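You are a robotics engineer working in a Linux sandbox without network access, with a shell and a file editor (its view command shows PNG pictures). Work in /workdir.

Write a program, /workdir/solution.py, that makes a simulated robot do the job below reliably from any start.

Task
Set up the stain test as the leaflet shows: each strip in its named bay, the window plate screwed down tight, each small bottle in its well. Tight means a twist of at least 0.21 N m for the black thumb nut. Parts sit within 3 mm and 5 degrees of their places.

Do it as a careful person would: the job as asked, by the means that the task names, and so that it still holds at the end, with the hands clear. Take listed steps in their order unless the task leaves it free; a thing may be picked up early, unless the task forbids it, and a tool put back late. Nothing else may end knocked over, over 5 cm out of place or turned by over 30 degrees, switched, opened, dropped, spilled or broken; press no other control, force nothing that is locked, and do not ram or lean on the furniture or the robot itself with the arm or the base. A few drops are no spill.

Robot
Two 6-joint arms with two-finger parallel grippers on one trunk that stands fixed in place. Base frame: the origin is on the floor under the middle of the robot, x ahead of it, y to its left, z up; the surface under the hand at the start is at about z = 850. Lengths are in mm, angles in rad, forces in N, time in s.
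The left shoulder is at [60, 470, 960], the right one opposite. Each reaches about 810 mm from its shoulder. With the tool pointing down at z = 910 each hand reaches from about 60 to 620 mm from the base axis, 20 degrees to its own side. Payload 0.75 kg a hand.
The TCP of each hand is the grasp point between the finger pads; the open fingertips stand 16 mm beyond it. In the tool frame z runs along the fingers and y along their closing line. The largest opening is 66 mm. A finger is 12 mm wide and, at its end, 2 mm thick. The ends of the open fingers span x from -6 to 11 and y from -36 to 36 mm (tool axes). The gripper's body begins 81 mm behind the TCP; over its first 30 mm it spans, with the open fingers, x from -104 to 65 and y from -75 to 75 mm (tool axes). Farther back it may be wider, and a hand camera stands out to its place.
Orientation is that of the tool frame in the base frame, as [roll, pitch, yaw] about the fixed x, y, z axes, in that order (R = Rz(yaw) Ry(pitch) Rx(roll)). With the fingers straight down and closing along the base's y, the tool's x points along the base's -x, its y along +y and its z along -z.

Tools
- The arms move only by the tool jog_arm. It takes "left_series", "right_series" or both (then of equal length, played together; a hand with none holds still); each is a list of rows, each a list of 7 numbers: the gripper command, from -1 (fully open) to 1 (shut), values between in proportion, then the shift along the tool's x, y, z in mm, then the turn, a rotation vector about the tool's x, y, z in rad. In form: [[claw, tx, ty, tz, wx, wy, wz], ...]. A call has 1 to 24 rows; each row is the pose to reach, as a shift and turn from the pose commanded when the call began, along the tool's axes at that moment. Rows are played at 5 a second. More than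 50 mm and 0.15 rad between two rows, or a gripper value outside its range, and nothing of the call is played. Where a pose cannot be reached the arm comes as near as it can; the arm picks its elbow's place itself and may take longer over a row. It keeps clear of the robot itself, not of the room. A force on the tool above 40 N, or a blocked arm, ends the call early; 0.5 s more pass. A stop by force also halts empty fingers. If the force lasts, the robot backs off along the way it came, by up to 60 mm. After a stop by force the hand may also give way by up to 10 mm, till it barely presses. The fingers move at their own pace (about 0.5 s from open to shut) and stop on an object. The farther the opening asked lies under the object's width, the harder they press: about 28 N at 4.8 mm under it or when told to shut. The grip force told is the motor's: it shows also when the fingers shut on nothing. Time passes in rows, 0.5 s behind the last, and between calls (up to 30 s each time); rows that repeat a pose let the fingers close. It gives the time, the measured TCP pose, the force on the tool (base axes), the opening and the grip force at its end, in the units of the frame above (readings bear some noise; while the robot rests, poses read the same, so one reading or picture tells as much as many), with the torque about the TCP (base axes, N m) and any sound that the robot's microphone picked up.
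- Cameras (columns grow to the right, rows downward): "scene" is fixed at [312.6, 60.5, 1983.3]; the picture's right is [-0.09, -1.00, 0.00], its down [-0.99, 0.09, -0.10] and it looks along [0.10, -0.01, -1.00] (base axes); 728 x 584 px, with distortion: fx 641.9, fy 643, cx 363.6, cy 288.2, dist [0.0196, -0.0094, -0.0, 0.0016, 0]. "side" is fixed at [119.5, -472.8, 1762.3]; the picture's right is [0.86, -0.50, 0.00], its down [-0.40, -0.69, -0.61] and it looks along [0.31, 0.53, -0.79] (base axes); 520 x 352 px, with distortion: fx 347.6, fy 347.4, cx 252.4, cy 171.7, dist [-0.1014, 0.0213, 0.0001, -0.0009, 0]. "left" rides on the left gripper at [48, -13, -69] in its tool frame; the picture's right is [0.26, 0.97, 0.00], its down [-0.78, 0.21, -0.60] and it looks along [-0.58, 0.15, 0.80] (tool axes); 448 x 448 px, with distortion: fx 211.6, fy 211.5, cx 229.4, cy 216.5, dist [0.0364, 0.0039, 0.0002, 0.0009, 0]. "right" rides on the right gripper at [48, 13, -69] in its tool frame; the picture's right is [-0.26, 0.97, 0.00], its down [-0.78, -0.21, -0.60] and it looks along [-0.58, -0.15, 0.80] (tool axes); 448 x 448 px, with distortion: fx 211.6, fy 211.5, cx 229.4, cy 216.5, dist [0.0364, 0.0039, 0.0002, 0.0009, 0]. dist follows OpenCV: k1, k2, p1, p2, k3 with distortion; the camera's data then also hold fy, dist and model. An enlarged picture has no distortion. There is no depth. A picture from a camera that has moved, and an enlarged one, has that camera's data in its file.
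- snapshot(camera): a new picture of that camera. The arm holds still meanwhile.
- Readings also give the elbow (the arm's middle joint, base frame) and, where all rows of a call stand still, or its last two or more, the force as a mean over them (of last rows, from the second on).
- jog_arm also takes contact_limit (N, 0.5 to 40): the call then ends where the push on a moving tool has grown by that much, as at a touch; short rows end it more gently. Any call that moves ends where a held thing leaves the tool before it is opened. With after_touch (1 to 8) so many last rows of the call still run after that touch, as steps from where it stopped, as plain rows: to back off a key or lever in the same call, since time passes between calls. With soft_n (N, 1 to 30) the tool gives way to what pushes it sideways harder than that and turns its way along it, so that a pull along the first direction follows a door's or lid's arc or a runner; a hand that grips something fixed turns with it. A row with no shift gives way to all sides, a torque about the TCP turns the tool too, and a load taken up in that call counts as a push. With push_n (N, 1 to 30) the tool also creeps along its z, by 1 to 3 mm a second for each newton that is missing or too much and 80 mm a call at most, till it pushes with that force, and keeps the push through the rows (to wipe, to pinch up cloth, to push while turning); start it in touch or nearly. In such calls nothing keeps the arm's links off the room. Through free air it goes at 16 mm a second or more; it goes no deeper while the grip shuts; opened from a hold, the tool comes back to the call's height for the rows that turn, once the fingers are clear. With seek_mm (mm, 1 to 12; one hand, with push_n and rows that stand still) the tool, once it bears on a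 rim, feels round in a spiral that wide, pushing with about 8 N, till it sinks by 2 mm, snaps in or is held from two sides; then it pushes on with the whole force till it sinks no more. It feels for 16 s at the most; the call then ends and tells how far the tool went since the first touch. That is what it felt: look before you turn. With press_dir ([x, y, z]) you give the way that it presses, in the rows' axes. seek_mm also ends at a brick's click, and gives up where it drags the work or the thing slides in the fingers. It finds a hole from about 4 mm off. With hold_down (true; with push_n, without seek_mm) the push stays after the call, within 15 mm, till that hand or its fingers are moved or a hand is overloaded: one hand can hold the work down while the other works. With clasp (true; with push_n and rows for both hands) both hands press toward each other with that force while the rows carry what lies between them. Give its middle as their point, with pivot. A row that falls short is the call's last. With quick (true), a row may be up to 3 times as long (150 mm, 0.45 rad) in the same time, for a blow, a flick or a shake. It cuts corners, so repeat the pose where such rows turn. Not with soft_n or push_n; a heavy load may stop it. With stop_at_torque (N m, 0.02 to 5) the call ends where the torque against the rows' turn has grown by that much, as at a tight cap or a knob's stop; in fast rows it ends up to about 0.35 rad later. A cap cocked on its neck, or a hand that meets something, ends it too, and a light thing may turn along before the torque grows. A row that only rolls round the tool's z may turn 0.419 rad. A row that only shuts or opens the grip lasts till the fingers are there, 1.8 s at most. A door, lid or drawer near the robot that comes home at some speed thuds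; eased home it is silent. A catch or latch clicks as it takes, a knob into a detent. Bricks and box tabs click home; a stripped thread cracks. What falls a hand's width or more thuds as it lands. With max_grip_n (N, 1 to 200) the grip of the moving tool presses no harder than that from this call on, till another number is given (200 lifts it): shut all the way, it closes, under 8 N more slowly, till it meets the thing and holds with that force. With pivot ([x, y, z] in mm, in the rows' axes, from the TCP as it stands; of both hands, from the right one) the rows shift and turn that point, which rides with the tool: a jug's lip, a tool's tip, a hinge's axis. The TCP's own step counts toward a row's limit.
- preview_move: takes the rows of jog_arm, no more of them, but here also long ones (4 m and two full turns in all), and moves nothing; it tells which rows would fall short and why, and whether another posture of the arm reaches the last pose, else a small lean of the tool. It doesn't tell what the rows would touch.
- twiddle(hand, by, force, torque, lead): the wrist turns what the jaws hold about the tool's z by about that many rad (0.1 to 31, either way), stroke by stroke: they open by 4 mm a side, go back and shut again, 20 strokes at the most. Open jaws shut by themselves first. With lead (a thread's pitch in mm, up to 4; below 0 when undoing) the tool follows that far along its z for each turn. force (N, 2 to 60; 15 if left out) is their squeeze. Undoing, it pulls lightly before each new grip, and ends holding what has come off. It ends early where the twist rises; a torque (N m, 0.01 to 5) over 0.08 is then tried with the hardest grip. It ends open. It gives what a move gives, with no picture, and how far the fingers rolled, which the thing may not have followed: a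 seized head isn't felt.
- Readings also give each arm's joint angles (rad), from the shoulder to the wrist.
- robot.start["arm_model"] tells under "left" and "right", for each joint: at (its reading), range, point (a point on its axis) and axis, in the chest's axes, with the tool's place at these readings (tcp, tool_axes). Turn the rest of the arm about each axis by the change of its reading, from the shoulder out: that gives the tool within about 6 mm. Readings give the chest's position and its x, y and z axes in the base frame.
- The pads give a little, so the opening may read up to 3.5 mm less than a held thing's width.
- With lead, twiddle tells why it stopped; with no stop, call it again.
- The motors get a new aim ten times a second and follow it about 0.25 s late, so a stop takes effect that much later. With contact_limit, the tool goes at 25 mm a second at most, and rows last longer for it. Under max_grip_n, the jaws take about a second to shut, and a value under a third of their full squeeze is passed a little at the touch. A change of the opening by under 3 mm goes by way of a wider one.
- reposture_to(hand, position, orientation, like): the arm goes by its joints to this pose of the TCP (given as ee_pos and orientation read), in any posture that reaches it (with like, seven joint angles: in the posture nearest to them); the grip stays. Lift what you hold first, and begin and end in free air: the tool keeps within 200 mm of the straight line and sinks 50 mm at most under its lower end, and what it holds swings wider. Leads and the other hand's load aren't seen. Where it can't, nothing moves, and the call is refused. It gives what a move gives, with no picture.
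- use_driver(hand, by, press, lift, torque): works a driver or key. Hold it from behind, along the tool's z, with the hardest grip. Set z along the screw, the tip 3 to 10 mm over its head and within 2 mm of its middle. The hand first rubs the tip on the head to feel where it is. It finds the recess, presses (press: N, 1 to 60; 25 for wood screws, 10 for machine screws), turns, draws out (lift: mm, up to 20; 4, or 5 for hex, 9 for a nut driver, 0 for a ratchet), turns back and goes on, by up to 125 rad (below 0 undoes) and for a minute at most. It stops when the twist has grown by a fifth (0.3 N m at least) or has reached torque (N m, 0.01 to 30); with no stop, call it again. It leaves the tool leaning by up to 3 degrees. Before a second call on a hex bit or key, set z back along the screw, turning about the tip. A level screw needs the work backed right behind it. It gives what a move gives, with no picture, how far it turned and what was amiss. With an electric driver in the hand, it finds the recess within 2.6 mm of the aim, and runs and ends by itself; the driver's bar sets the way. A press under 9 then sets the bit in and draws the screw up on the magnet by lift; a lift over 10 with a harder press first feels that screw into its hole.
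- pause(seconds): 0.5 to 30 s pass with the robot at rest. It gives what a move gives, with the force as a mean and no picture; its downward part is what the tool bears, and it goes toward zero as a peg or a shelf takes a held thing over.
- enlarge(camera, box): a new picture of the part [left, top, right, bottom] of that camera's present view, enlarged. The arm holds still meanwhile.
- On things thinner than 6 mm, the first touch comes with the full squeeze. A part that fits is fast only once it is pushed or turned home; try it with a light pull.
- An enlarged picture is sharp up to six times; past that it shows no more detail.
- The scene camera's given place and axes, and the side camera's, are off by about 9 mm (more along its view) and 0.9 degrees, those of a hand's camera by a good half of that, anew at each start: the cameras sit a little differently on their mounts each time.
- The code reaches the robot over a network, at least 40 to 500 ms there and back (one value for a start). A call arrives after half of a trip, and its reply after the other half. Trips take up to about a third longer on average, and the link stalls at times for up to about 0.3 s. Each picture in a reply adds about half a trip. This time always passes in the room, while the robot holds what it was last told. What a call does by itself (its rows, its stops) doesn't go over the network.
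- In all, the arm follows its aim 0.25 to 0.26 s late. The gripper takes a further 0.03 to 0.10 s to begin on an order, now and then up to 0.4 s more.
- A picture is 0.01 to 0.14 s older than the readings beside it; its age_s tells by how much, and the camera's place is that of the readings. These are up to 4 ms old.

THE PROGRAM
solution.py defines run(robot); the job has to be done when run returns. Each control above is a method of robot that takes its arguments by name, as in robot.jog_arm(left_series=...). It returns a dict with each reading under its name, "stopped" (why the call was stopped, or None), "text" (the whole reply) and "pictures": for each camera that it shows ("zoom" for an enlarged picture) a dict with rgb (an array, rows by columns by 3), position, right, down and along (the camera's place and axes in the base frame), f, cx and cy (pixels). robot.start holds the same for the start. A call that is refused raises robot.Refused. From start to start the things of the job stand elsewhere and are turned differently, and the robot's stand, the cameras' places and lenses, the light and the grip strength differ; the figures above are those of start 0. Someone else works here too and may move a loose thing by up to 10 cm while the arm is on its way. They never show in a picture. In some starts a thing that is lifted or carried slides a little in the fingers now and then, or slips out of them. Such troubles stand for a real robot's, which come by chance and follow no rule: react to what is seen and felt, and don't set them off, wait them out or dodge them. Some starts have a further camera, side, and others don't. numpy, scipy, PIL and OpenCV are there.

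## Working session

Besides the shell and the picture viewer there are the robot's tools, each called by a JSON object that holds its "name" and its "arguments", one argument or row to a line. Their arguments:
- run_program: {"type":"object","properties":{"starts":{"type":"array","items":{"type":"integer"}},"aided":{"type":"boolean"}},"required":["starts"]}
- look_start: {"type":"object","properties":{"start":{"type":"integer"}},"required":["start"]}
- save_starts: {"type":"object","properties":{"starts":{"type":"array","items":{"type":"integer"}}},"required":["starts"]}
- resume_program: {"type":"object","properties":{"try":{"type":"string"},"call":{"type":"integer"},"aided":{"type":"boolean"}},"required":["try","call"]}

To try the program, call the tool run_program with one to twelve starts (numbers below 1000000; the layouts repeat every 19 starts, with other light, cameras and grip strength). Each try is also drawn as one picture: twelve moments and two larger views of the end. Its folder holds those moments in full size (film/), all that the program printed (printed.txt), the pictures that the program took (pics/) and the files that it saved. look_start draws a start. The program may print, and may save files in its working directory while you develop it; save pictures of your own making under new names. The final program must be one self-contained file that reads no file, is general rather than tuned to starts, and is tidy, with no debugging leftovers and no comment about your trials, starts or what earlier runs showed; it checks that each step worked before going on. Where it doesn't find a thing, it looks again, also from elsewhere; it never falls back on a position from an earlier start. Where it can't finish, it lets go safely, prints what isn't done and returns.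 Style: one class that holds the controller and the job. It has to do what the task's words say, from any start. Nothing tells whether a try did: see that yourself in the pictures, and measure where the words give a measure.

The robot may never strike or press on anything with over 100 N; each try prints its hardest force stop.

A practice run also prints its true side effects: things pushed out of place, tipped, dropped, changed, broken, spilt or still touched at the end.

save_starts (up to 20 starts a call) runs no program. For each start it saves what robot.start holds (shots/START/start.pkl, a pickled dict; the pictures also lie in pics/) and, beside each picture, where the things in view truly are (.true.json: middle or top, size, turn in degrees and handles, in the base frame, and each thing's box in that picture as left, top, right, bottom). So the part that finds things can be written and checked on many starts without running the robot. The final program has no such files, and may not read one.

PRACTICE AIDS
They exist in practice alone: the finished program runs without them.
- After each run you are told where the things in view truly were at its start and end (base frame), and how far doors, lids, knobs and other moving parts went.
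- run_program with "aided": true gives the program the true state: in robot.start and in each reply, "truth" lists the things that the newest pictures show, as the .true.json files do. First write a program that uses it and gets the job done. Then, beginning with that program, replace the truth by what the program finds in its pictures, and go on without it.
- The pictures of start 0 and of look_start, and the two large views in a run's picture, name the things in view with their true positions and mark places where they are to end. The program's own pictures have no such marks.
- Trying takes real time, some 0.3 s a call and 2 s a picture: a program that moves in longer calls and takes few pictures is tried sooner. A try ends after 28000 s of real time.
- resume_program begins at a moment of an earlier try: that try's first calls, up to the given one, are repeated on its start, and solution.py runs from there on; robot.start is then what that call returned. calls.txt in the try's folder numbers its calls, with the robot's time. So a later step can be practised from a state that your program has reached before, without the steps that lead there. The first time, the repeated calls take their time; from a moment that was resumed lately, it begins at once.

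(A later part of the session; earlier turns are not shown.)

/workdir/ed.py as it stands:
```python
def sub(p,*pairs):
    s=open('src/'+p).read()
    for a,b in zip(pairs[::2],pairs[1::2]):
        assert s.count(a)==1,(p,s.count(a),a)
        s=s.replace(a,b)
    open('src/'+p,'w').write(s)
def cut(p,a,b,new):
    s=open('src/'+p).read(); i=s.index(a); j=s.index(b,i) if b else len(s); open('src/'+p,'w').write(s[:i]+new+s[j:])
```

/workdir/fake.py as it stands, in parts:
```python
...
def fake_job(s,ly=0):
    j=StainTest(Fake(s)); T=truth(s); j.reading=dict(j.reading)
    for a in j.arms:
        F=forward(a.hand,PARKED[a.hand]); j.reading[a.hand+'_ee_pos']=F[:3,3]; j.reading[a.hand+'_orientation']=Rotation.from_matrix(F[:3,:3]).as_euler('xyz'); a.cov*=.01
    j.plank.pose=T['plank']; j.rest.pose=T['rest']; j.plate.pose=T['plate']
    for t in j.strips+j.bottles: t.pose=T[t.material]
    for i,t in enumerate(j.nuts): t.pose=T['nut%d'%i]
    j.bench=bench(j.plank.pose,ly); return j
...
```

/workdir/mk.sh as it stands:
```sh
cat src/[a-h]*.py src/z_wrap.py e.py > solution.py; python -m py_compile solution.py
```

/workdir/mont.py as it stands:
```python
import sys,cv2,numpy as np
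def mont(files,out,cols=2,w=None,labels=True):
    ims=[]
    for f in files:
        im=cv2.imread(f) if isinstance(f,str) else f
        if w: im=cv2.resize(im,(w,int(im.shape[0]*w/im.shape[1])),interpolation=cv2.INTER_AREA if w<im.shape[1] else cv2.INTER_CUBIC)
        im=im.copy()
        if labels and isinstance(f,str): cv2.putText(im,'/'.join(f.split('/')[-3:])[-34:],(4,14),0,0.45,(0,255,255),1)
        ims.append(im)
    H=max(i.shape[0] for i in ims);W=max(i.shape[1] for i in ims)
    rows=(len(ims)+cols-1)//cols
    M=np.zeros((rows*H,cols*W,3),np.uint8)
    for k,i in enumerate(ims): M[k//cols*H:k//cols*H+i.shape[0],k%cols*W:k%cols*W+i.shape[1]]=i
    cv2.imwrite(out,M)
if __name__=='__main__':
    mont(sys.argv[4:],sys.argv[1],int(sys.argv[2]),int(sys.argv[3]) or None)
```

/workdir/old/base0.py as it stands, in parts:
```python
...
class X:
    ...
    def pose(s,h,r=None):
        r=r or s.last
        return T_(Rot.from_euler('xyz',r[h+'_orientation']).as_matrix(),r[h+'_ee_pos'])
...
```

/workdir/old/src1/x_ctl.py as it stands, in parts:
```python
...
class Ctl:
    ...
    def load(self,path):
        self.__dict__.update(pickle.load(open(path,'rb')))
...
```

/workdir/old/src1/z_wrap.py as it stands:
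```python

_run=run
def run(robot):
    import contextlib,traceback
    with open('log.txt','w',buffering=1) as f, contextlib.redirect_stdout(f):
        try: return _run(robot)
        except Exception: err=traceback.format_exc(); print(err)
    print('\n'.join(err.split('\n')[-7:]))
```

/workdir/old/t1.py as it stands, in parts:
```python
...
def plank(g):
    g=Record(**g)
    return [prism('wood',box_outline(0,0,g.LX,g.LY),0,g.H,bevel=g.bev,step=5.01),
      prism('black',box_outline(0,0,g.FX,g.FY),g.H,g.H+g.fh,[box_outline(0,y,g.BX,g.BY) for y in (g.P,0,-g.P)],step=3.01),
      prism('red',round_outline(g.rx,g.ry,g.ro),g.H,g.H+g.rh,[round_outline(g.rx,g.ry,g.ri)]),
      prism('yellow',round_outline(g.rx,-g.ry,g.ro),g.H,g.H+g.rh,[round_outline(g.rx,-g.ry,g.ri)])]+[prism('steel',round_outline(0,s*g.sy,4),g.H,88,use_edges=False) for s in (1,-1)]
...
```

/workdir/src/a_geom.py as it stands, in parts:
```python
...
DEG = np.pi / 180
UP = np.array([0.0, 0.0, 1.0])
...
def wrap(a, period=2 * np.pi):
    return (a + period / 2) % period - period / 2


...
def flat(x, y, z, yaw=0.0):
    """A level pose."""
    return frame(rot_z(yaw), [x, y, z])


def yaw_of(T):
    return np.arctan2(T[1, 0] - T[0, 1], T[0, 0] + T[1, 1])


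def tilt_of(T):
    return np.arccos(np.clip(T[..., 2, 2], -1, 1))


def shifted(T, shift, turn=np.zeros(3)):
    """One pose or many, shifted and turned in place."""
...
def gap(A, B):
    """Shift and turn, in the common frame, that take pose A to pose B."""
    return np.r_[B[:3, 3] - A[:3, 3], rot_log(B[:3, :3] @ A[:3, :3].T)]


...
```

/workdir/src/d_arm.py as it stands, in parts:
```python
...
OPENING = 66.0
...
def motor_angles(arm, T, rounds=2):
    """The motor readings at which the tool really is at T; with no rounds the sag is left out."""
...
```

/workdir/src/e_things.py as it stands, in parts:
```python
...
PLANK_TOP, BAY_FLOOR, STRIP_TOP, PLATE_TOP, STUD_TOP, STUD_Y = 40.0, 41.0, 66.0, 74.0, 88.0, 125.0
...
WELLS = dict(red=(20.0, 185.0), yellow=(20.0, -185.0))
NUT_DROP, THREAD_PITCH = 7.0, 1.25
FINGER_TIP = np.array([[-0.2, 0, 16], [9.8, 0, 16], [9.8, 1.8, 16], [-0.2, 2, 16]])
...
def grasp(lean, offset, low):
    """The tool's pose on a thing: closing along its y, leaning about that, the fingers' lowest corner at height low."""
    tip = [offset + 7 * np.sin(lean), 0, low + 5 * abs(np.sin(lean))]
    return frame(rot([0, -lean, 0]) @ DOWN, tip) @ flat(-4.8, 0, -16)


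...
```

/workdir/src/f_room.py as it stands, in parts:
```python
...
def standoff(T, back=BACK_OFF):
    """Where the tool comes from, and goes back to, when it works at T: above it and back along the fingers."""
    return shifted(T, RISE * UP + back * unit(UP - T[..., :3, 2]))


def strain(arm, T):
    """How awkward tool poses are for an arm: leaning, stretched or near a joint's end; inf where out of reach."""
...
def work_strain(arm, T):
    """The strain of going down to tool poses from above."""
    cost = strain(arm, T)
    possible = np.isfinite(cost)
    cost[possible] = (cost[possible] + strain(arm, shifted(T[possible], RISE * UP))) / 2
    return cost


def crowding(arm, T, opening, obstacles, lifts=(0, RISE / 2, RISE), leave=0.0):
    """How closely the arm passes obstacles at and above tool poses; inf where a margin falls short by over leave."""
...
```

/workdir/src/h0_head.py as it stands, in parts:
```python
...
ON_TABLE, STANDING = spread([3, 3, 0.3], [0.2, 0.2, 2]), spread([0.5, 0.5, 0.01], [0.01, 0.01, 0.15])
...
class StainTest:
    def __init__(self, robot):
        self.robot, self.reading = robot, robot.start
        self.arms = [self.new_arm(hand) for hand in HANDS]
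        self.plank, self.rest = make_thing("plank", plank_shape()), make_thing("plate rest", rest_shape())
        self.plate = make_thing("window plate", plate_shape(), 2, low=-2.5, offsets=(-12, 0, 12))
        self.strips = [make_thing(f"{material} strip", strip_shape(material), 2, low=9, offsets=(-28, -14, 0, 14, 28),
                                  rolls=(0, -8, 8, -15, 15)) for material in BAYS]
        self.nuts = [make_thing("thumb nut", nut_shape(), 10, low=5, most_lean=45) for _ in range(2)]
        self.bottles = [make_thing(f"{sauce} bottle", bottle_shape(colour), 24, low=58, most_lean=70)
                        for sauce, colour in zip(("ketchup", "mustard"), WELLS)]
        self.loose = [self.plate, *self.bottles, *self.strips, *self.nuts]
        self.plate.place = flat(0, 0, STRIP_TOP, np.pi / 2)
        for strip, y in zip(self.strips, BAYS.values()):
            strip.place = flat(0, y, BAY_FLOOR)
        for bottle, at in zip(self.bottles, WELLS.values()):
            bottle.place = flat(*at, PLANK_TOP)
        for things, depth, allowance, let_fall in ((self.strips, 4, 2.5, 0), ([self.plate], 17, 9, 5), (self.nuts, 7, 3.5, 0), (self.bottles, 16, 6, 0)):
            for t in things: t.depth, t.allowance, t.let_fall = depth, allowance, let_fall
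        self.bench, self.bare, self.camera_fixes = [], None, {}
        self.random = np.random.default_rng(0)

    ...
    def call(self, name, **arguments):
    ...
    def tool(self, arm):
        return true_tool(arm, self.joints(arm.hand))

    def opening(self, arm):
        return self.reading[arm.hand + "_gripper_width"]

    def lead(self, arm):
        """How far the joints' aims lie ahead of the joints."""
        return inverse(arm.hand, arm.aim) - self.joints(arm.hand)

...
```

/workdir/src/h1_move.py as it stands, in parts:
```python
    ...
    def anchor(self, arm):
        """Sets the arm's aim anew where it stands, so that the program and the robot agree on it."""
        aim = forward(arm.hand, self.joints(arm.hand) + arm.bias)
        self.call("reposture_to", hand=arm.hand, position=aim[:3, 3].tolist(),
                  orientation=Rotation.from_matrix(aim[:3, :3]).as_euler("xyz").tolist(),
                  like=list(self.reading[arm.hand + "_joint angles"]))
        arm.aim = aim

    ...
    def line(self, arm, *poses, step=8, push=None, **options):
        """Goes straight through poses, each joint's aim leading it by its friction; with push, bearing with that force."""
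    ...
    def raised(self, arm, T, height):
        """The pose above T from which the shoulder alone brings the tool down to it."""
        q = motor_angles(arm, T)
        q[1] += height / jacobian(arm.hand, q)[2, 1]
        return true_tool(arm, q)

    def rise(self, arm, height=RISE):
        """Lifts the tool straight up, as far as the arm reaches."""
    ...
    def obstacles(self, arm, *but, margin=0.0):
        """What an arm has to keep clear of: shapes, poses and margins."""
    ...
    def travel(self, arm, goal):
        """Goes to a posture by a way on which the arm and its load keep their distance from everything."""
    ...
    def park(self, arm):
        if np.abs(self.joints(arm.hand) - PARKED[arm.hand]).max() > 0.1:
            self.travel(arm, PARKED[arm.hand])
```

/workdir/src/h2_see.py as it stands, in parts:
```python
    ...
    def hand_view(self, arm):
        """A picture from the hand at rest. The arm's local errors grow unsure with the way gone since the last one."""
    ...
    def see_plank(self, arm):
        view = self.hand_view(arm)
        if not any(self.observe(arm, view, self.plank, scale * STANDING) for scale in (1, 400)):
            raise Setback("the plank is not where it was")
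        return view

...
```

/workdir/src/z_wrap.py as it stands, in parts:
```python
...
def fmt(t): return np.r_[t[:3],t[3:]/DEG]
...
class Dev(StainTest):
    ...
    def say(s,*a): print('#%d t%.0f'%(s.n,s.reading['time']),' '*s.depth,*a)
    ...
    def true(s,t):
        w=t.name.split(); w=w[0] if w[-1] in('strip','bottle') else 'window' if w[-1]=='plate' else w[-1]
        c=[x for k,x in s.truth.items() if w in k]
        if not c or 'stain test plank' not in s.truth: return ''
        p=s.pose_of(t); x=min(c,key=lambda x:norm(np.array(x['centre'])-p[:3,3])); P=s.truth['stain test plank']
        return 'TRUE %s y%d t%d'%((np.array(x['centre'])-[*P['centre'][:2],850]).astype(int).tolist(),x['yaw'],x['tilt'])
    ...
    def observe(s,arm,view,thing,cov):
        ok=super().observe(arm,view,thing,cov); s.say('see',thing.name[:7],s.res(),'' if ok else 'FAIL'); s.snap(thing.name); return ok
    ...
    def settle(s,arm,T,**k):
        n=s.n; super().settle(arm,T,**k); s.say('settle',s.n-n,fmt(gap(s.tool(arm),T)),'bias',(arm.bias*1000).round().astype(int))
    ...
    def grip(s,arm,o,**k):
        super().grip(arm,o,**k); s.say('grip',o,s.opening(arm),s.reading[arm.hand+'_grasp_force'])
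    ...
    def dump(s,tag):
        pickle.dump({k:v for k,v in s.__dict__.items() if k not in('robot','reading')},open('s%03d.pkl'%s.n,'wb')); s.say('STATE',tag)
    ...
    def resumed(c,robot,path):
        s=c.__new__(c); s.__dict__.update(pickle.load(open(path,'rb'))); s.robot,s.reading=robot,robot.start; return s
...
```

View /workdir/start0/pics/000_scene.png

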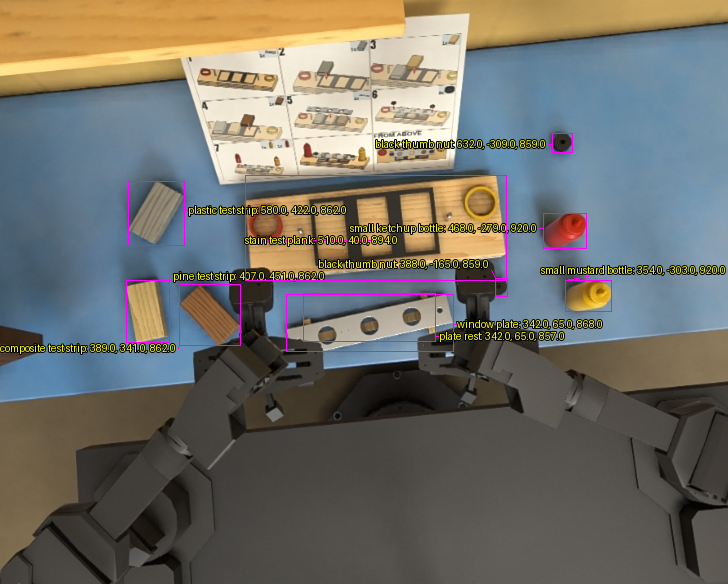

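```bash
cd /workdir && cat fake.py t2.py dev.py env.sh; python - <<'E'
import json
for s in range(19):
    t=json.load(open(f'shots/{s}/pics/000_scene.true.json'))
    t=t if isinstance(t,list) else t.get('things',t)
    p=[x for x in t if 'plank' in x['name']][0]
    print(s,p['centre'],p.get('yaw'))
E
```

```text
from dev import *
class Fake:
    class Refused(Exception): pass
    def __init__(s,n): s.start=pickle.load(open(f'/workdir/shots/{n}/start.pkl','rb'))
def fake_job(s,ly=0):
    j=StainTest(Fake(s)); T=truth(s); j.reading=dict(j.reading)
    for a in j.arms:
        F=forward(a.hand,PARKED[a.hand]); j.reading[a.hand+'_ee_pos']=F[:3,3]; j.reading[a.hand+'_orientation']=Rotation.from_matrix(F[:3,:3]).as_euler('xyz'); a.cov*=.01
    j.plank.pose=T['plank']; j.rest.pose=T['rest']; j.plate.pose=T['plate']
    for t in j.strips+j.bottles: t.pose=T[t.material]
    for i,t in enumerate(j.nuts): t.pose=T['nut%d'%i]
    j.bench=bench(j.plank.pose,ly); return j
def fake_bare(j):
    G=table_grid(TABLE+45); ob=[(t.shape,shifted(t.pose,[0,0,45-5-t.pose[2,3]+TABLE-6*(t.name=='thumb nut')]),0) for t in j.known()]+[(j.bench[0][0],shifted(j.bench[0][1],[0,0,45]),0)]
    free=(gaps(G,np.zeros(1),ob)>3)&(G[...,0]>j.plank.pose[0,3]-230)&(G[...,0]<j.plank.pose[0,3]+290)
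    j.bare=CELL*ndimage.distance_transform_edt(free)
from fake import *
import sys
LY=[52,-16,72,80,-52,24,0,20,50,32,-16,-84,-20,-32,20,-108,12,-60,24]
for s in map(int,sys.argv[1:]):
    j=fake_job(s,LY[s]); out=[]; t0=time.time()
    j.nuts.sort(key=lambda n:-n.pose[1,3])
    for n,y in zip(j.nuts,(STUD_Y,-STUD_Y)): n.place=flat(0,y,STUD_TOP-NUT_DROP)
    for t in j.strips+[j.plate]+j.nuts+j.bottles:
        fake_bare(j)
        try:
            p=j.plan(t,[shifted(j.plank.pose@t.place,t.let_fall*UP)]); assert p; out.append('%s %s%d c%.0f l%.0f/%.0f '%(t.name[:3],p.arm.hand[0],p.count,p.total,180-tilt_of(p.tool)/DEG,180-tilt_of(p.grasp)/DEG))
        except AssertionError: out.append(t.name[:3]+' NONE')
        t.pose=j.plank.pose@t.place; t.mounted=True
    print(s,j.plank.pose[:2,3].astype(int),'|'.join(out),'%.0fs'%(time.time()-t0),flush=True)
import json,glob,pickle,os,time
import numpy as np
np.set_printoptions(precision=2,suppress=True,linewidth=200)
os.system('cat /workdir/src/[a-h]*.py > /tmp/all_%d.py'%os.getpid()); _f='/tmp/all_%d.py'%os.getpid(); exec(compile(open(_f).read(),_f,'exec'))
from mont import mont
def loadpic(f):
    p=json.load(open(f[:-4]+'.json')); p['rgb']=cv2.imread(f)[...,::-1].copy(); return p
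def loadview(f): return make_view(loadpic(f))
def draw(view,bodies,others=(),k=2,im=None):
    if im is None: im=cv2.resize(view.rgb[...,::-1],None,fx=k,fy=k,interpolation=cv2.INTER_CUBIC)
    s=outline_samples(view,bodies,others)
    if len(s.points):
        o,m,_,_=find_edges(view,s,np.eye(4),4)
        for p,oo,mm in zip(project(view,s.points)[0],o,m):
            cv2.circle(im,tuple(int(v) for v in np.round(((p+.5)*k-.5)*16)),16,(0,255,0) if abs(oo)<1.3 and mm>2 else (0,0,255),-1,cv2.LINE_AA,4)
    return im
def truth(s,cam='scene'):
    T={}
    for c in ('scene','side','left','right'):
        f=f'/workdir/shots/{s%19}/pics/000_{c}.true.json'
        for t in json.load(open(f))['things']:
            w=t['name'].split(); P=flat(*t['centre'][:2],t['foot_top_z'][0],t['yaw']*DEG+np.pi/2)
            if 'strip' in w: k=w[0]
            elif 'plank' in w: k='plank'
            elif 'rest' in w: k='rest'; P=P@flat(0,0,0,np.pi/2)
            elif 'plate' in w: k='plate'; P=P@flat(0,0,0,np.pi/2)
            elif 'leaflet' in w: k='leaflet'; P=flat(*t['centre'],t['yaw']*DEG+np.pi/2)
            elif 'nut' in w:
                P=P@flat(0,0,0,-np.pi/2); k='nut0' if 'nut0' not in T or norm(T['nut0'][:2,3]-P[:2,3])<5 else 'nut1'
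            elif 'bottle' in w: k='red' if 'ketchup' in w else 'yellow'
            else: continue
            T[k]=P
    return T
export MALLOC_MMAP_THRESHOLD_=1000000000 MALLOC_TRIM_THRESHOLD_=1000000000 OMP_NUM_THREADS=1 OPENBLAS_NUM_THREADS=1
0 [510.0, 40.0, 894.0] -90.0
1 [510.0, -60.0, 894.0] -90.0
2 [510.0, -60.0, 894.0] -90.0
3 [510.0, 40.0, 894.0] -90.0
4 [460.0, -60.0, 894.0] -90.0
5 [460.0, -60.0, 894.0] -90.0
6 [460.0, -60.0, 894.0] -90.0
7 [510.0, 40.0, 894.0] -90.0
8 [460.0, -10.0, 894.0] -90.0
9 [560.0, -110.0, 894.0] -90.0
10 [510.0, -60.0, 894.0] -90.0
11 [460.0, -10.0, 894.0] -90.0
12 [460.0, 40.0, 894.0] -90.0
13 [460.0, 40.0, 894.0] -90.0
14 [460.0, -10.0, 894.0] -90.0
15 [460.0, 90.0, 894.0] -90.0
16 [510.0, -10.0, 894.0] -90.0
17 [510.0, -10.0, 894.0] -90.0
18 [510.0, 40.0, 894.0] -90.0
```

```bash
cd /workdir && . ./env.sh && cat > src/h5_screw.py <<'E'

    # ------------------------------------------------------------ screwing

    def plan_strokes(self, nut):
        """The arm, the grasp, the first heading and the number of flats for the best clockwise strokes on a nut."""
        headings = yaw_of(nut.pose) - np.arange(20) * FLAT / 2
        T = np.array([flat(*nut.pose[:3, 3], heading) for heading in headings])[:, None] @ nut.grasps
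        best, least = None, np.inf
        for arm in self.arms:
            cost, q = work_strain(arm, T), motor_angles(arm, T)
            possible = np.isfinite(cost)
            if not possible.any():
                continue
            cost[possible] += crowding(arm, T[possible], NUT_OPENING, self.obstacles(arm, nut), lifts=[0])
            effort = np.abs(np.roll(q, -1, 0) - q)[..., :5].max(-1) / (FLAT / 2)
            for first, flats in product(range(0, 20, 2), range(1, 7)):
                swept = np.arange(first - 1, first + 2 * flats + 2) % 20
                smooth = np.abs(np.diff(q[swept], axis=0)).max((0, 2)) < 1.2 * FLAT
                total = np.where(smooth, cost[swept].max(0) + 2 * effort[swept[:-1]].max(0) + 8 / flats, np.inf)
                if total.min() < least:
                    least = total.min()
                    best = Record(arm=arm, grasp=nut.grasps[total.argmin()], heading=headings[first], flats=flats, total=least)
        return best

    def tighten(self):
        pass
E
python - <<'E'
from ed import *
sub('e_things.py','NUT_DROP, THREAD_PITCH = 7.0, 1.25','NUT_DROP, THREAD_PITCH, FLAT, NUT_OPENING = 7.0, 1.25, 36 * DEG, 44.0')
E
cat > t4.py <<'E'
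from fake import *
import sys
LY=[52,-16,72,80,-52,24,0,20,50,32,-16,-84,-20,-32,20,-108,12,-60,24]
for s in map(int,sys.argv[1:]):
    j=fake_job(s,LY[s]); out=[]; t0=time.time()
    for n,y in zip(j.nuts,(STUD_Y,-STUD_Y)): n.place=flat(0,y,PLATE_TOP)
    for t in j.strips+[j.plate]+j.nuts: t.pose=j.plank.pose@t.place; t.mounted=True
    for n in j.nuts:
        p=j.plan_strokes(n)
        out.append('NONE' if p is None else '%s c%.1f lean%.0f head%.0f flats%d'%(p.arm.hand[0],p.total,(180-tilt_of(p.grasp)/DEG)*np.sign(p.grasp[0,2]),wrap(p.heading)/DEG,p.flats))
    print(s,j.plank.pose[:2,3].astype(int),' | '.join(out),'%.1fs'%(time.time()-t0),flush=True)
E
python t4.py 0 1 4 8 9 12 15 16
```

```text
0 [510  40] l c4.0 lean0 head108 flats6 | r c8.5 lean30 head72 flats2 0.1s
1 [510 -60] l c10.3 lean35 head0 flats2 | r c2.8 lean0 head144 flats6 0.1s
4 [460 -60] l c7.3 lean20 head0 flats2 | r c1.9 lean0 head144 flats6 0.1s
8 [460 -10] l c3.0 lean0 head72 flats6 | r c2.1 lean0 head144 flats6 0.1s
9 [ 560 -110] NONE | r c5.9 lean10 head72 flats3 0.1s
12 [460  40] l c1.9 lean0 head72 flats6 | r c6.1 lean15 head72 flats2 0.1s
15 [460  90] l c1.9 lean0 head72 flats6 | r c9.8 lean30 head72 flats2 0.1s
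16 [510 -10] l c6.9 lean20 head0 flats2 | r c6.1 lean15 head72 flats2 0.1s
```

```bash
cd /workdir && . ./env.sh && cat > src/h5_screw.py <<'E'

    # ------------------------------------------------------------ screwing

    def plan_strokes(self, nut):
        """The arm, the grasp, the first heading and the number of flats for the best clockwise strokes on a nut."""
        headings = yaw_of(nut.pose) - np.arange(40) * FLAT / 4
        T = np.array([flat(*nut.pose[:3, 3], heading) for heading in headings])[:, None] @ nut.grasps
        best, least = None, np.inf
        for arm in self.arms:
            cost, q = strain(arm, T), motor_angles(arm, T)
            possible = np.isfinite(cost)
            if not possible.any():
                continue
            cost[possible] += crowding(arm, T[possible], NUT_OPENING, self.obstacles(arm, nut), lifts=[0])
            effort = np.abs(np.roll(q, -1, 0) - q) / (FLAT / 4)
            cost = np.where(effort.max(-1) < 3, cost + 2 * effort[..., :5].max(-1), np.inf)
            for first, flats in product(range(40), range(1, 7)):
                total = cost[np.arange(first - 1, first + 4 * flats + 1) % 40].max(0) + 8 / flats
                if total.min() < least:
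                    least = total.min()
                    best = Record(arm=arm, grasp=nut.grasps[total.argmin()], heading=headings[first], flats=flats, total=least)
        return best

    def tighten(self):
        pass
E
python t4.py 0 1 4 8 9 12 15 16; sed -i 's/10, low=5, most_lean=45/10, low=5, most_lean=50/' src/h0_head.py;  python t4.py 9 1
```

```text
0 [510  40] l c3.0 lean0 head108 flats6 | r c6.7 lean25 head72 flats2 0.1s
1 [510 -60] l c7.2 lean25 head-9 flats2 | r c2.2 lean0 head171 flats6 0.1s
4 [460 -60] l c5.4 lean20 head9 flats3 | r c1.8 lean0 head135 flats6 0.2s
8 [460 -10] l c2.3 lean0 head99 flats6 | r c1.9 lean0 head144 flats6 0.2s
9 [ 560 -110] l c13.7 lean40 head-27 flats1 | r c4.2 lean0 head171 flats6 0.1s
12 [460  40] l c1.8 lean0 head63 flats6 | r c4.5 lean10 head90 flats3 0.2s
15 [460  90] l c1.8 lean0 head72 flats6 | r c6.5 lean25 head81 flats2 0.2s
16 [510 -10] l c5.7 lean20 head9 flats3 | r c4.8 lean15 head90 flats3 0.1s
9 [ 560 -110] l c13.7 lean40 head-27 flats1 | r c4.2 lean0 head171 flats6 0.1s
1 [510 -60] l c7.2 lean25 head-9 flats2 | r c2.2 lean0 head171 flats6 0.2s
```

```bash
cd /workdir && . ./env.sh && sed -i 's/10, low=5, most_lean=50/10, low=5, most_lean=45/' src/h0_head.py && cat > e.py <<'E'
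def tru(s,y):
    r=s.call('snapshot',camera='scene')
    return [(t['name'][-9:],t['centre'],t['yaw'],t['tilt']) for t in r.get('truth',[]) if 'nut' in t['name'] or 'window' in t['name'] or 'plank' in t['name']]
def rd(s,arm):
    h=arm.hand; return 'M%s F%s w%.1f g%.0f lead%s'%((1000*np.array(s.reading[h+'_moment'])).astype(int),np.array(s.reading[h+'_force']),s.opening(arm),s.reading[h+'_grasp_force'],(1000*(s.lead(arm)-arm.bias)).round().astype(int))
def experiment(robot):
    s=Dev.resumed(robot,'/workdir/runs/018_start13/s619.pkl')
    for a in s.arms: s.anchor(a)
    for nut in s.nuts:
        for a in s.arms: s.park(a)
        p=s.plan_strokes(nut); arm=p.arm; s.say(p.arm.hand,p.heading/DEG,p.flats,180-tilt_of(p.grasp)/DEG)
        at=lambda turn: flat(*nut.pose[:3,3],p.heading-turn)@p.grasp
        arm.grip=1-2*NUT_OPENING/OPENING
        s.travel(arm,motor_angles(arm,standoff(at(0))))
        s.see_plank(arm)
        s.settle(arm,s.raised(arm,at(0),20),mm=2,deg=1,tries=2); s.settle(arm,at(0),mm=1.5,deg=.8)
        s.see_plank(arm); s.settle(arm,at(0),mm=1.5,deg=.8)
        done=0; arc=p.flats*FLAT; way=np.linspace(0,arc,int(arc/.14)+2)
        while done+arc<5.2*2*np.pi:
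            s.grip(arm,0); s.say('  held',rd(s,arm))
            stop=s.line(arm,*[at(t) for t in way[1:]],step=30,stop_at_torque=.3)
            s.say('  turned',stop,rd(s,arm),fmt(gap(s.tool(arm),at(arc))))
            s.grip(arm,NUT_OPENING); done+=arc; nut.pose=shifted(nut.pose,-UP*arc/2/np.pi*THREAD_PITCH)
            s.line(arm,*[at(t) for t in way[-2::-1]],step=30); s.say('  back',rd(s,arm),fmt(gap(s.tool(arm),at(0))))
            if stop: break
        s.say('done',done/DEG,tru(s,0)); s.rise(arm)
    for a in s.arms: s.park(a)
    s.dump('run down')
E
sh mk.sh
```

```text
(no output)
```

{"name": "resume_program", "arguments": {
  "try": "018_start13",
  "call": 619,
  "aided": true
}}

```text
start 13: the program ran to its end; ended at 1342 s after 142 calls; force stops 0; side effects: none; picture: runs/019_start13/film.png
truly, at the start (base frame, mm): plastic test strip middle [581.0, 383.0, 862.0], turned -44.0 degrees; pine test strip middle [344.0, 423.0, 862.0], turned -72.0 degrees; composite test strip middle [322.0, 294.0, 862.0], turned -13.0 degrees; window plate middle [317.0, -71.0, 868.0], turned -100.0 degrees; small ketchup bottle middle [336.0, -407.0, 920.0], turned 157.0 degrees; small mustard bottle middle [315.0, -328.0, 920.0], turned 6.0 degrees; black thumb nut middle [465.0, -285.0, 859.0], turned 103.0 degrees; black thumb nut middle [509.0, -218.0, 859.0], turned -14.0 degrees; plate rest middle [317.0, -71.0, 857.0], turned -100.0 degrees; stain test plank middle [460.0, 40.0, 894.0], turned -90.0 degrees; stain test leaflet middle [656.0, 15.0, 983.0], turned -87.0 degrees
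truly, at the end (base frame, mm): plastic test strip middle [466.0, 121.0, 903.0], turned -90.0 degrees; pine test strip middle [467.0, 46.0, 903.0], turned 90.0 degrees; composite test strip middle [466.0, -28.0, 903.0], turned 90.0 degrees; window plate middle [466.0, 46.0, 920.0], turned -90.0 degrees; small ketchup bottle middle [336.0, -407.0, 920.0], turned 157.0 degrees; small mustard bottle middle [315.0, -328.0, 920.0], turned 6.0 degrees; black thumb nut middle [465.0, -78.0, 934.0], turned 89.0 degrees; black thumb nut middle [467.0, 172.0, 934.0], turned 109.0 degrees; plate rest middle [316.0, -70.0, 857.0], turned -101.0 degrees
```

```bash
cd /workdir; cut -c1-170 runs/019_start13/log.txt | grep -v grip | head -120
```

```text
#622 t954  swing right 1 miss [ 4 34 -3  0  2  5]
#622 t954  left -287.828362366935 6 0.0
#624 t963  swing left 1 miss [  1  14 -22   4   8   2]
#625 t963  see plank [-0.3  1.4 -0.2  0.1  0.1 -0.2] sh0.97 n201 
#626 t966  settle 1 [ 1.6 -0.7 -0.6 -0.1 -0.3 -0.2] bias [ -1 -22  -9   0  -1   0]
#627 t968  settle 1 [ 0.  -0.8 -0.4  0.   0.1 -0.2] bias [ -1 -20  -9  -1   1   1]
#628 t968  see plank [ 0.1  0.6  0.2 -0.1  0.1 -0.1] sh0.95 n153 
#629 t969  settle 1 [-0.2 -0.3  1.3 -0.   0.  -0.2] bias [ -1 -20 -11  -1   4   3]
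#630 t971    held M[-150 -590   80] F[-11.5   6.9   0.4] w31.0 g26 lead[ 2 17 -4  1  1  1]
#632 t978    turned False M[-170 -270   60] F[ 3.8 -2.3 -2.5] w31.0 g26 lead[ -2 -21   7   1  -4   2] [ 0.4 -0.2  2.  -0.4 -0.4 -0.2]
#635 t987    back M[-130  -80  -10] F[10.9 -7.  -1.4] w43.9 g0 lead[ -3 -19   4   2   0  -3] [-0.7 -0.1  0.9  0.1  0.   0.5]
#636 t988    held M[-160 -130   20] F[ 4.7 -1.8 -1.8] w30.8 g26 lead[ -2 -18   3   2   0  -3]
#638 t996    turned False M[-10 210  90] F[12.  -7.8  1.9] w30.8 g26 lead[ -2 -20   6   1  -4   3] [ 1.1 -0.4  1.6 -0.5 -0.5 -0.5]
#641 t1005    back M[270 290 -70] F[ 14.8 -10.3   1.6] w44.0 g0 lead[ -3 -17   3   2   1  -3] [-1.   0.  -1.3  0.4  0.3  0.6]
#642 t1006    held M[-260 -330   10] F[-0.9 -0.2 -3.1] w31.0 g26 lead[ -3 -16   2   3   0  -3]
#644 t1014    turned False M[310 230  40] F[ 8.8 -5.6 -0.6] w31.0 g26 lead[ -2 -19   5   1  -3   3] [ 0.4 -0.8 -0.6 -0.2 -0.1 -0.4]
#647 t1023    back M[230 180 -60] F[12.5 -8.3 -0.4] w43.9 g0 lead[ -3 -20   5   2   1  -2] [-1.5  1.   0.9  0.3  0.2  0.1]
#648 t1024    held M[-190 -100  -30] F[ 2.6 -0.7 -1.2] w30.7 g26 lead[ -2 -20   5   3  -2  -1]
#650 t1032    turned False M[310 440  70] F[15.8 -9.6  1.9] w30.4 g26 lead[ -3 -19   5   1  -2   2] [-0.1 -1.3  1.6 -0.3 -0.2 -0.2]
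#653 t1040    back M[-220 -230   10] F[ 5.1 -3.4 -4.6] w44.5 g0 lead[ -2 -19   5   2   0  -1] [-0.3  1.9 -0.6  0.3  0.2  0.1]
#654 t1042    held M[-220 -130  -20] F[ 1.4 -0.7 -3.5] w30.0 g26 lead[ -1 -19   6   1  -4   0]
#656 t1049    turned False M[ -80 -270   50] F[ 9.7 -6.1 -0.3] w29.6 g26 lead[ -3 -20   7   0  -4   2] [-1.6 -1.8  0.1 -0.4 -0.1 -0.3]
#659 t1058    back M[-210 -140  -10] F[ 9.1 -5.7 -2.7] w43.6 g0 lead[  0 -19   5   2   0  -1] [ 1.5  3.2 -0.4  0.2  0.2  0.4]
#660 t1060    held M[130 450 -30] F[ 16.1 -10.8   0.2] w29.7 g26 lead[  0 -17   3   1   2  -1]
#662 t1068    turned False M[250 120  30] F[12.9 -6.8 -0.4] w29.5 g26 lead[ -4 -19   5   1  -1   2] [-2.2 -3.1  0.1 -0.1  0.1 -0.5]
#665 t1077    back M[ 80 260 -40] F[13.9 -8.9  0.5] w44.4 g0 lead[ -2 -18   4   3  -1  -3] [ 2.1  1.6 -0.1  0.3 -0.3  0.4]
#666 t1079    held M[120 250 -20] F[11.8 -6.9  0.4] w29.6 g26 lead[  0 -17   2   0   3  -1]
#668 t1087    turned False M[350 570  70] F[16.1 -9.7  2.9] w29.7 g26 lead[ -4 -20   6   0  -3   3] [-1.3 -2.8  0.7 -0.4 -0.2 -0.6]
#671 t1096    back M[ 10  20 -20] F[12.5 -7.2 -0.6] w44.6 g0 lead[ -1 -19   6   2  -1  -2] [ 0.6  2.3 -1.1  0.2  0.1  0.5]
#672 t1097    held M[-150  -40  -20] F[ 7.2 -3.6  0.4] w29.6 g26 lead[  0 -17   4   2  -1  -1]
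#674 t1106    turned False M[ 60 290  60] F[12.2 -5.4  0.2] w29.6 g26 lead[ -4 -18   4   0  -1   3] [-1.4 -2.9 -0.3 -0.3  0.2 -0.7]
#677 t1115    back M[ 20  60 -30] F[13.8 -9.9 -0.8] w44.6 g0 lead[ -1 -19   5   3  -1  -3] [ 2.2  3.1  0.4  0.3 -0.3  0.5]
#678 t1115  done 1728.0 [('dow plate', [468.0, 50.0, 920.0], -89.0, 0), ('thumb nut', [469.0, -75.0, 940.0], 92.0, 0), ('thumb nut', [467.0, 175.0, 934.0], 110.0, 0), ('e
#682 t1127  swing left 1 miss [ 7 28  7  1 -8  6]
#682 t1127  right -269.761172558956 3 19.99999999999997
#683 t1132  swing right 1 miss [  1   8 -17  -2   7   2]
#684 t1132  see plank [-0.8  2.5  0.8  0.1  0.1 -0. ] sh0.96 n227 
#685 t1134  settle 1 [ 0.8  0.2 -0.   0.1 -0.4  0.1] bias [  2 -33   5  -1  -8   0]
#687 t1137  settle 2 [ 0.5  0.1  0.   0.1  0.2 -0.1] bias [  2 -29   1   2  -7   0]
#688 t1137  see plank [-0.3 -0.5 -0.1 -0.   0.  -0.1] sh0.87 n134 
#689 t1139  settle 1 [ 0.7 -0.3  0.2  0.1  0.1 -0.2] bias [  1 -29   1   4  -6   0]
#690 t1140    held M[-410  -30   40] F[2.  2.  4.2] w29.7 g26 lead[ 0 19  0 -3  3  2]
#691 t1144    turned False M[ 460 -340  140] F[-15.  -18.8   0. ] w29.7 g26 lead[ 3 20 -7 -3  3  1] [ 0.5 -0.2  1.1 -0.2 -0.3 -0.1]
#693 t1150    back M[  70 -300  -90] F[-16.1 -11.8  -3.9] w44.6 g0 lead[-3 20 -6  3  1 -3] [0.4 1.2 0.1 0.3 0.  0.3]
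#694 t1152    held M[  90 -250  -60] F[-11.4  -9.    0.8] w29.6 g26 lead[-2 20 -6  2  1  2]
#695 t1156    turned False M[110 -30 140] F[-13.3 -17.2   0.6] w29.6 g26 lead[ 2 20 -8 -2  4  2] [ 1.2 -0.5  0.9 -0.1 -0.1 -0.3]
#697 t1162    back M[  90 -270 -130] F[-16.3 -12.7  -4.4] w43.7 g0 lead[-3 19 -5  2  3 -2] [-0.2 -0.7  0.  -0.   0.2  0.2]
#698 t1164    held M[ 120 -380 -160] F[-15.  -10.5   0.4] w29.5 g26 lead[-3 19 -5  2  2  0]
#699 t1168    turned False M[ 500 -270  140] F[-15.  -19.2  -0.5] w29.5 g26 lead[ 3 16  0 -4 -2  2] [-0.6 -0.1  0.6 -0.  -0.5  0.2]
#701 t1174    back M[  90 -240 -110] F[-17.3 -12.2  -3.6] w44.5 g0 lead[-2 20 -8  2  3  0] [ 0.8  1.4  1.7  0.2 -0.  -0. ]
#702 t1175    held M[ 140 -190  -90] F[-16.2 -13.4   0.7] w29.5 g26 lead[-2 17 -2  2  0 -1]
#703 t1180    turned False M[ 640 -210  110] F[-19.1 -22.2  -0.6] w29.5 g26 lead[ 3 18 -4 -4  0  0] [ 1.2 -0.6  2.5 -0.1 -0.6  0.2]
#705 t1186    back M[  50 -250 -100] F[-17.5 -12.8  -4. ] w44.9 g0 lead[-2 20 -5  3  2  0] [-1.   0.6 -1.3  0.1  0.4 -0.1]
#706 t1187    held M[ 230 -330 -130] F[-15.4 -11.6   0.3] w29.8 g27 lead[-3 20 -5  1 -1  0]
#707 t1192    turned False M[240  40 160] F[-17.5 -18.9   0.6] w29.8 g26 lead[ 2 21 -8 -2  3  3] [ 1.6 -0.3 -0.4 -0.  -0.  -0.5]
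#709 t1197    back M[  30 -180  -80] F[-13.7 -10.7  -2.6] w44.8 g0 lead[-2 17 -1  3  1 -3] [-2.3 -0.1 -0.4  0.1  0.2  0.3]
#710 t1199    held M[160 -30 -80] F[-11.2  -8.6   0.9] w29.7 g26 lead[-3 14  4  2 -8 -2]
#711 t1203    turned False M[ 190 -280  130] F[-15.  -18.6  -0.6] w29.7 g26 lead[ 3 20 -7 -2  3  2] [-0.   0.5  0.4 -0.1 -0.1 -0.2]
#713 t1208    back M[  80 -240 -120] F[-16.  -12.8  -4.2] w43.7 g0 lead[-4 19 -3  4  1 -3] [ 0.3 -0.8 -0.4  0.3  0.2 -0. ]
#714 t1210    held M[  80 -280  -90] F[-13.4  -9.6   0.7] w29.7 g26 lead[-4 18 -1  4  0 -3]
#715 t1214    turned False M[ 450 -300  150] F[-13.9 -18.1   0.1] w29.7 g26 lead[ 3 19 -6 -3  2  2] [-0.7  0.8  0.5 -0.1 -0.2 -0.1]
#717 t1220    back M[  70 -290 -100] F[-17.  -12.5  -4.5] w44.5 g0 lead[-3 20 -6  1  1 -3] [ 1.1  0.7 -0.2  0.1 -0.3  0.3]
#718 t1221    held M[  90 -210  -80] F[-14.5 -10.1   0.3] w29.6 g26 lead[-2 17 -2  1 -3  1]
#719 t1226    turned False M[330 110 120] F[-16.6 -21.5   0.2] w29.6 g26 lead[ 3 21 -8 -3  4  3] [ 0.8  0.4  0.5 -0.1 -0.1 -0.5]
#721 t1231    back M[ 100 -270  -70] F[-16.1 -12.1  -3.5] w44.7 g0 lead[-3 16  0  3  0 -2] [-2.  -1.2  0.2  0.1  0.2  0. ]
#722 t1233    held M[ 180 -440 -120] F[-18.8 -13.5  -0.6] w29.5 g26 lead[ -3  13   6   1 -10   4]
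#723 t1237    turned False M[ 130 -120  120] F[-12.6 -17.5  -0.4] w29.5 g26 lead[ 4 20 -7 -2  3  3] [-1.1  1.7  0.8 -0.  -0.1 -0.2]
#725 t1242    back M[ 100 -240 -110] F[-16.8 -12.8  -3.8] w44.3 g0 lead[-3 18 -5  2  1 -3] [ 1.  -1.2  1.1  0.1 -0.2  0.1]
#726 t1244    held M[ 110 -180  -80] F[-14.3  -9.5  -0.2] w29.7 g26 lead[-3 17 -3  1 -1  2]
#727 t1248    turned False M[ 520 -240  120] F[-14.9 -21.1  -1.8] w29.7 g25 lead[ 3 18 -5 -4 -1  0] [ 0.9  1.6  2.1  0.1 -0.7  0.4]
#729 t1254    back M[  70 -220  -80] F[-16.4 -11.5  -4.4] w43.3 g0 lead[-4 19 -1  4 -1 -2] [-0.1 -1.1 -2.6  0.2  0.3 -0.1]
#730 t1255    held M[ 0 90 20] F[-4.6 -4.1  2. ] w29.9 g26 lead[-5 18 -1  1 -4 -2]
#731 t1260    turned False M[ 280 -250  170] F[-15.6 -21.6  -0.7] w29.8 g26 lead[ 4 19 -4 -1  0  3] [-1.5  2.  -1.6  0.2  0.  -0.1]
#733 t1266    back M[ 100 -240 -100] F[-16.6 -12.9  -4.2] w43.6 g0 lead[-3 19 -5  2  2 -1] [ 1.  -1.   0.9  0.1 -0.1 -0. ]
#734 t1267    held M[ 160 -390 -110] F[-13.1 -10.1   0.4] w29.6 g26 lead[-3 18 -4  1  0  0]
#735 t1271    turned False M[ 260 -180  120] F[-15.2 -19.7  -0.2] w29.6 g26 lead[ 4 21 -8 -2  4  3] [-0.6  2.1  1.5 -0.  -0.1 -0.2]
#737 t1276    back M[ 130 -270 -110] F[-16.7 -12.   -4.3] w44.5 g0 lead[-4 19 -4  3  2 -3] [ 0.  -1.6 -1.  -0.   0.2  0.2]
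#738 t1278    held M[ 230 -460 -130] F[-12.2  -9.7  -0.2] w29.7 g26 lead[-4 17 -1  0 -3  6]
#739 t1282    turned False M[190 -30 110] F[-11.3 -18.5   0. ] w29.6 g26 lead[ 4 21 -8 -2  4  2] [-1.9  2.7 -0.4 -0.1  0.1 -0. ]
#741 t1288    back M[  90 -260 -140] F[-15.  -11.3  -3.8] w43.8 g0 lead[-4 16  1  2 -3 -3] [ 1.4 -3.7 -0.5  0.1 -0.3 -0.3]
#742 t1289    held M[  10 -150  -80] F[-7.7 -5.9 -0.3] w29.9 g26 lead[-3 16  1  0 -1 -1]
#743 t1294    turned False M[ 430 -210  170] F[-15.3 -22.6  -0.2] w29.7 g26 lead[ 5 19 -6 -2  1  3] [-1.9  3.3  0.3  0.1 -0.3  0.2]
#745 t1300    back M[ 130 -270  -90] F[-15.8 -12.5  -3.7] w43.6 g0 lead[-4 17 -3  1  1 -1] [ 1.7 -3.2  1.   0.  -0.1 -0.4]
#746 t1301    held M[ 180 -110  -70] F[-9.9 -6.4  1.2] w29.8 g26 lead[-5 17 -3 -1 -1  0]
#747 t1305    turned False M[ 480 -210  180] F[-16.3 -23.5  -0.2] w29.8 g26 lead[ 4 18 -5 -2  0  1] [-1.5  3.5  2.4  0.4 -0.4  0.5]
#749 t1311    back M[  80 -250  -90] F[-17.1 -12.2  -4.1] w44.8 g0 lead[-5 21 -7  3  4 -3] [ 2.6 -2.6 -0.4 -0.   0.3 -0.1]
#750 t1313    held M[250  20 -60] F[-9.8 -6.8  0.1] w29.9 g26 lead[-5 20 -6 -3  2 -1]
#751 t1316    turned False M[ 500 -230  180] F[-17.  -25.3   0. ] w29.8 g26 lead[ 4 20 -7 -1  1  2] [-1.7  3.7  0.4  0.3 -0.1  0.2]
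#753 t1322    back M[ 110 -280  -90] F[-16.8 -12.4  -4. ] w44.1 g0 lead[-4 20 -6  2  4 -1] [ 1.3 -3.3 -1.4 -0.3  0.5 -0.2]
#754 t1324    held M[  50 -470 -160] F[-17.9 -12.9  -0.4] w30.1 g26 lead[-6 16  2 -1 -7  1]
#755 t1328    turned False M[ 350 -130  180] F[-15.  -22.8   0. ] w29.8 g26 lead[ 5 20 -7 -2  1  3] [-2.7  5.1 -0.4  0.2 -0.3  0.3]
#757 t1334    back M[  70 -230 -110] F[-17.  -12.5  -5.1] w43.9 g0 lead[-5 17  0  2 -1 -3] [ 1.8 -4.6 -1.2 -0.1 -0.1 -0.1]
#758 t1334  done 1835.9999999999998 [('dow plate', [466.0, 46.0, 920.0], -90.0, 0), ('thumb nut', [465.0, -78.0, 934.0], 89.0, 0), ('thumb nut', [467.0, 172.0, 934.0], 10
#761 t1342  swing right 1 miss [-5 28 -1 -1  6 -5]
#761 t1342  STATE run down
```

```bash
cd /workdir && . ./env.sh && cat > e.py <<'E'
def tru(s):
    r=s.call('snapshot',camera='scene')
    return [(t['name'][-5:],[int(v) for v in t['centre']],t['yaw'],t['tilt']) for t in r.get('truth',[]) if 'nut' in t['name'] or 'window' in t['name'] or 'plank' in t['name']]
def rd(s,arm):
    h=arm.hand; return 'M%s F%s w%.1f g%.0f lead%s'%((1000*np.array(s.reading[h+'_moment'])).astype(int),np.array(s.reading[h+'_force']).astype(int),s.opening(arm),s.reading[h+'_grasp_force'],(1000*(s.lead(arm)-arm.bias)).round().astype(int))
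def experiment(robot):
    s=Dev.resumed(robot,'/workdir/runs/019_start13/s761.pkl')
    for a in s.arms: s.anchor(a)
    for nut in s.nuts:
        for a in s.arms: s.park(a)
        p=s.plan_strokes(nut); arm=p.arm; s.say(p.arm.hand,p.heading/DEG,p.flats,180-tilt_of(p.grasp)/DEG)
        at=lambda turn: flat(*nut.pose[:3,3],p.heading-turn)@p.grasp
        arm.grip=1-2*NUT_OPENING/OPENING
        s.travel(arm,motor_angles(arm,standoff(at(0))))
        s.observe(arm,s.hand_view(arm),s.plank,100*STANDING)
        s.settle(arm,s.raised(arm,at(0),20),mm=2,deg=1,tries=2); s.settle(arm,at(0),mm=1.5,deg=.8)
        s.see_plank(arm); s.settle(arm,at(0),mm=1.5,deg=.8)
        done=0; arc=p.flats*FLAT; way=np.linspace(0,arc,int(arc/.14)+2); fin=False
        learn=s.learn
        while not fin and done<8:
            s.grip(arm,0); s.say('  held',rd(s,arm)); t=0; s.learn=lambda *a:None
            while t<arc-.01:
                mz=s.reading[arm.hand+'_moment'][2]
                t=min(arc,t+(2 if mz>.2 else 9)*DEG)
                s.line(arm,at(t),step=30); mz=s.reading[arm.hand+'_moment'][2]
                s.say('%.0f %.1f'%((done+t)/DEG,(done-wrap(yaw_of(s.tool(arm)@inv(p.grasp))-p.heading+t)+t)/DEG),rd(s,arm))
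                if mz>.5: fin=True; break
            s.learn=learn
            s.grip(arm,NUT_OPENING); done+=arc
            if fin: break
            s.line(arm,*[at(t) for t in way[-2::-1]],step=30)
        s.rise(arm); s.say('done',tru(s))
E
sh mk.sh
```

```text
(no output)
```

{"name": "resume_program", "arguments": {
  "try": "019_start13",
  "call": 761,
  "aided": true
}}

```text
start 13: the program ran to its end; ended at 1610 s after 191 calls; force stops 0; side effects: none; picture: runs/020_start13/film.png
truly, at the start (base frame, mm): plastic test strip middle [581.0, 383.0, 862.0], turned -44.0 degrees; pine test strip middle [344.0, 423.0, 862.0], turned -72.0 degrees; composite test strip middle [322.0, 294.0, 862.0], turned -13.0 degrees; window plate middle [317.0, -71.0, 868.0], turned -100.0 degrees; small ketchup bottle middle [336.0, -407.0, 920.0], turned 157.0 degrees; small mustard bottle middle [315.0, -328.0, 920.0], turned 6.0 degrees; black thumb nut middle [465.0, -285.0, 859.0], turned 103.0 degrees; black thumb nut middle [509.0, -218.0, 859.0], turned -14.0 degrees; plate rest middle [317.0, -71.0, 857.0], turned -100.0 degrees; stain test plank middle [460.0, 40.0, 894.0], turned -90.0 degrees; stain test leaflet middle [656.0, 15.0, 983.0], turned -87.0 degrees
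truly, at the end (base frame, mm): plastic test strip middle [466.0, 122.0, 903.0], turned -90.0 degrees; pine test strip middle [466.0, 46.0, 903.0], turned 90.0 degrees; composite test strip middle [465.0, -28.0, 903.0], turned 90.0 degrees; window plate middle [466.0, 47.0, 920.0], turned -90.0 degrees; small ketchup bottle middle [336.0, -407.0, 920.0], turned 157.0 degrees; small mustard bottle middle [315.0, -328.0, 920.0], turned 6.0 degrees; black thumb nut middle [465.0, -78.0, 933.0], turned 91.0 degrees; black thumb nut middle [467.0, 172.0, 933.0], turned -54.0 degrees; stain test plank middle [466.0, 47.0, 894.0], turned -90.0 degrees; plate rest middle [316.0, -70.0, 857.0], turned -101.0 degrees; stain test leaflet middle [656.0, 15.0, 983.0], turned -87.0 degrees
```

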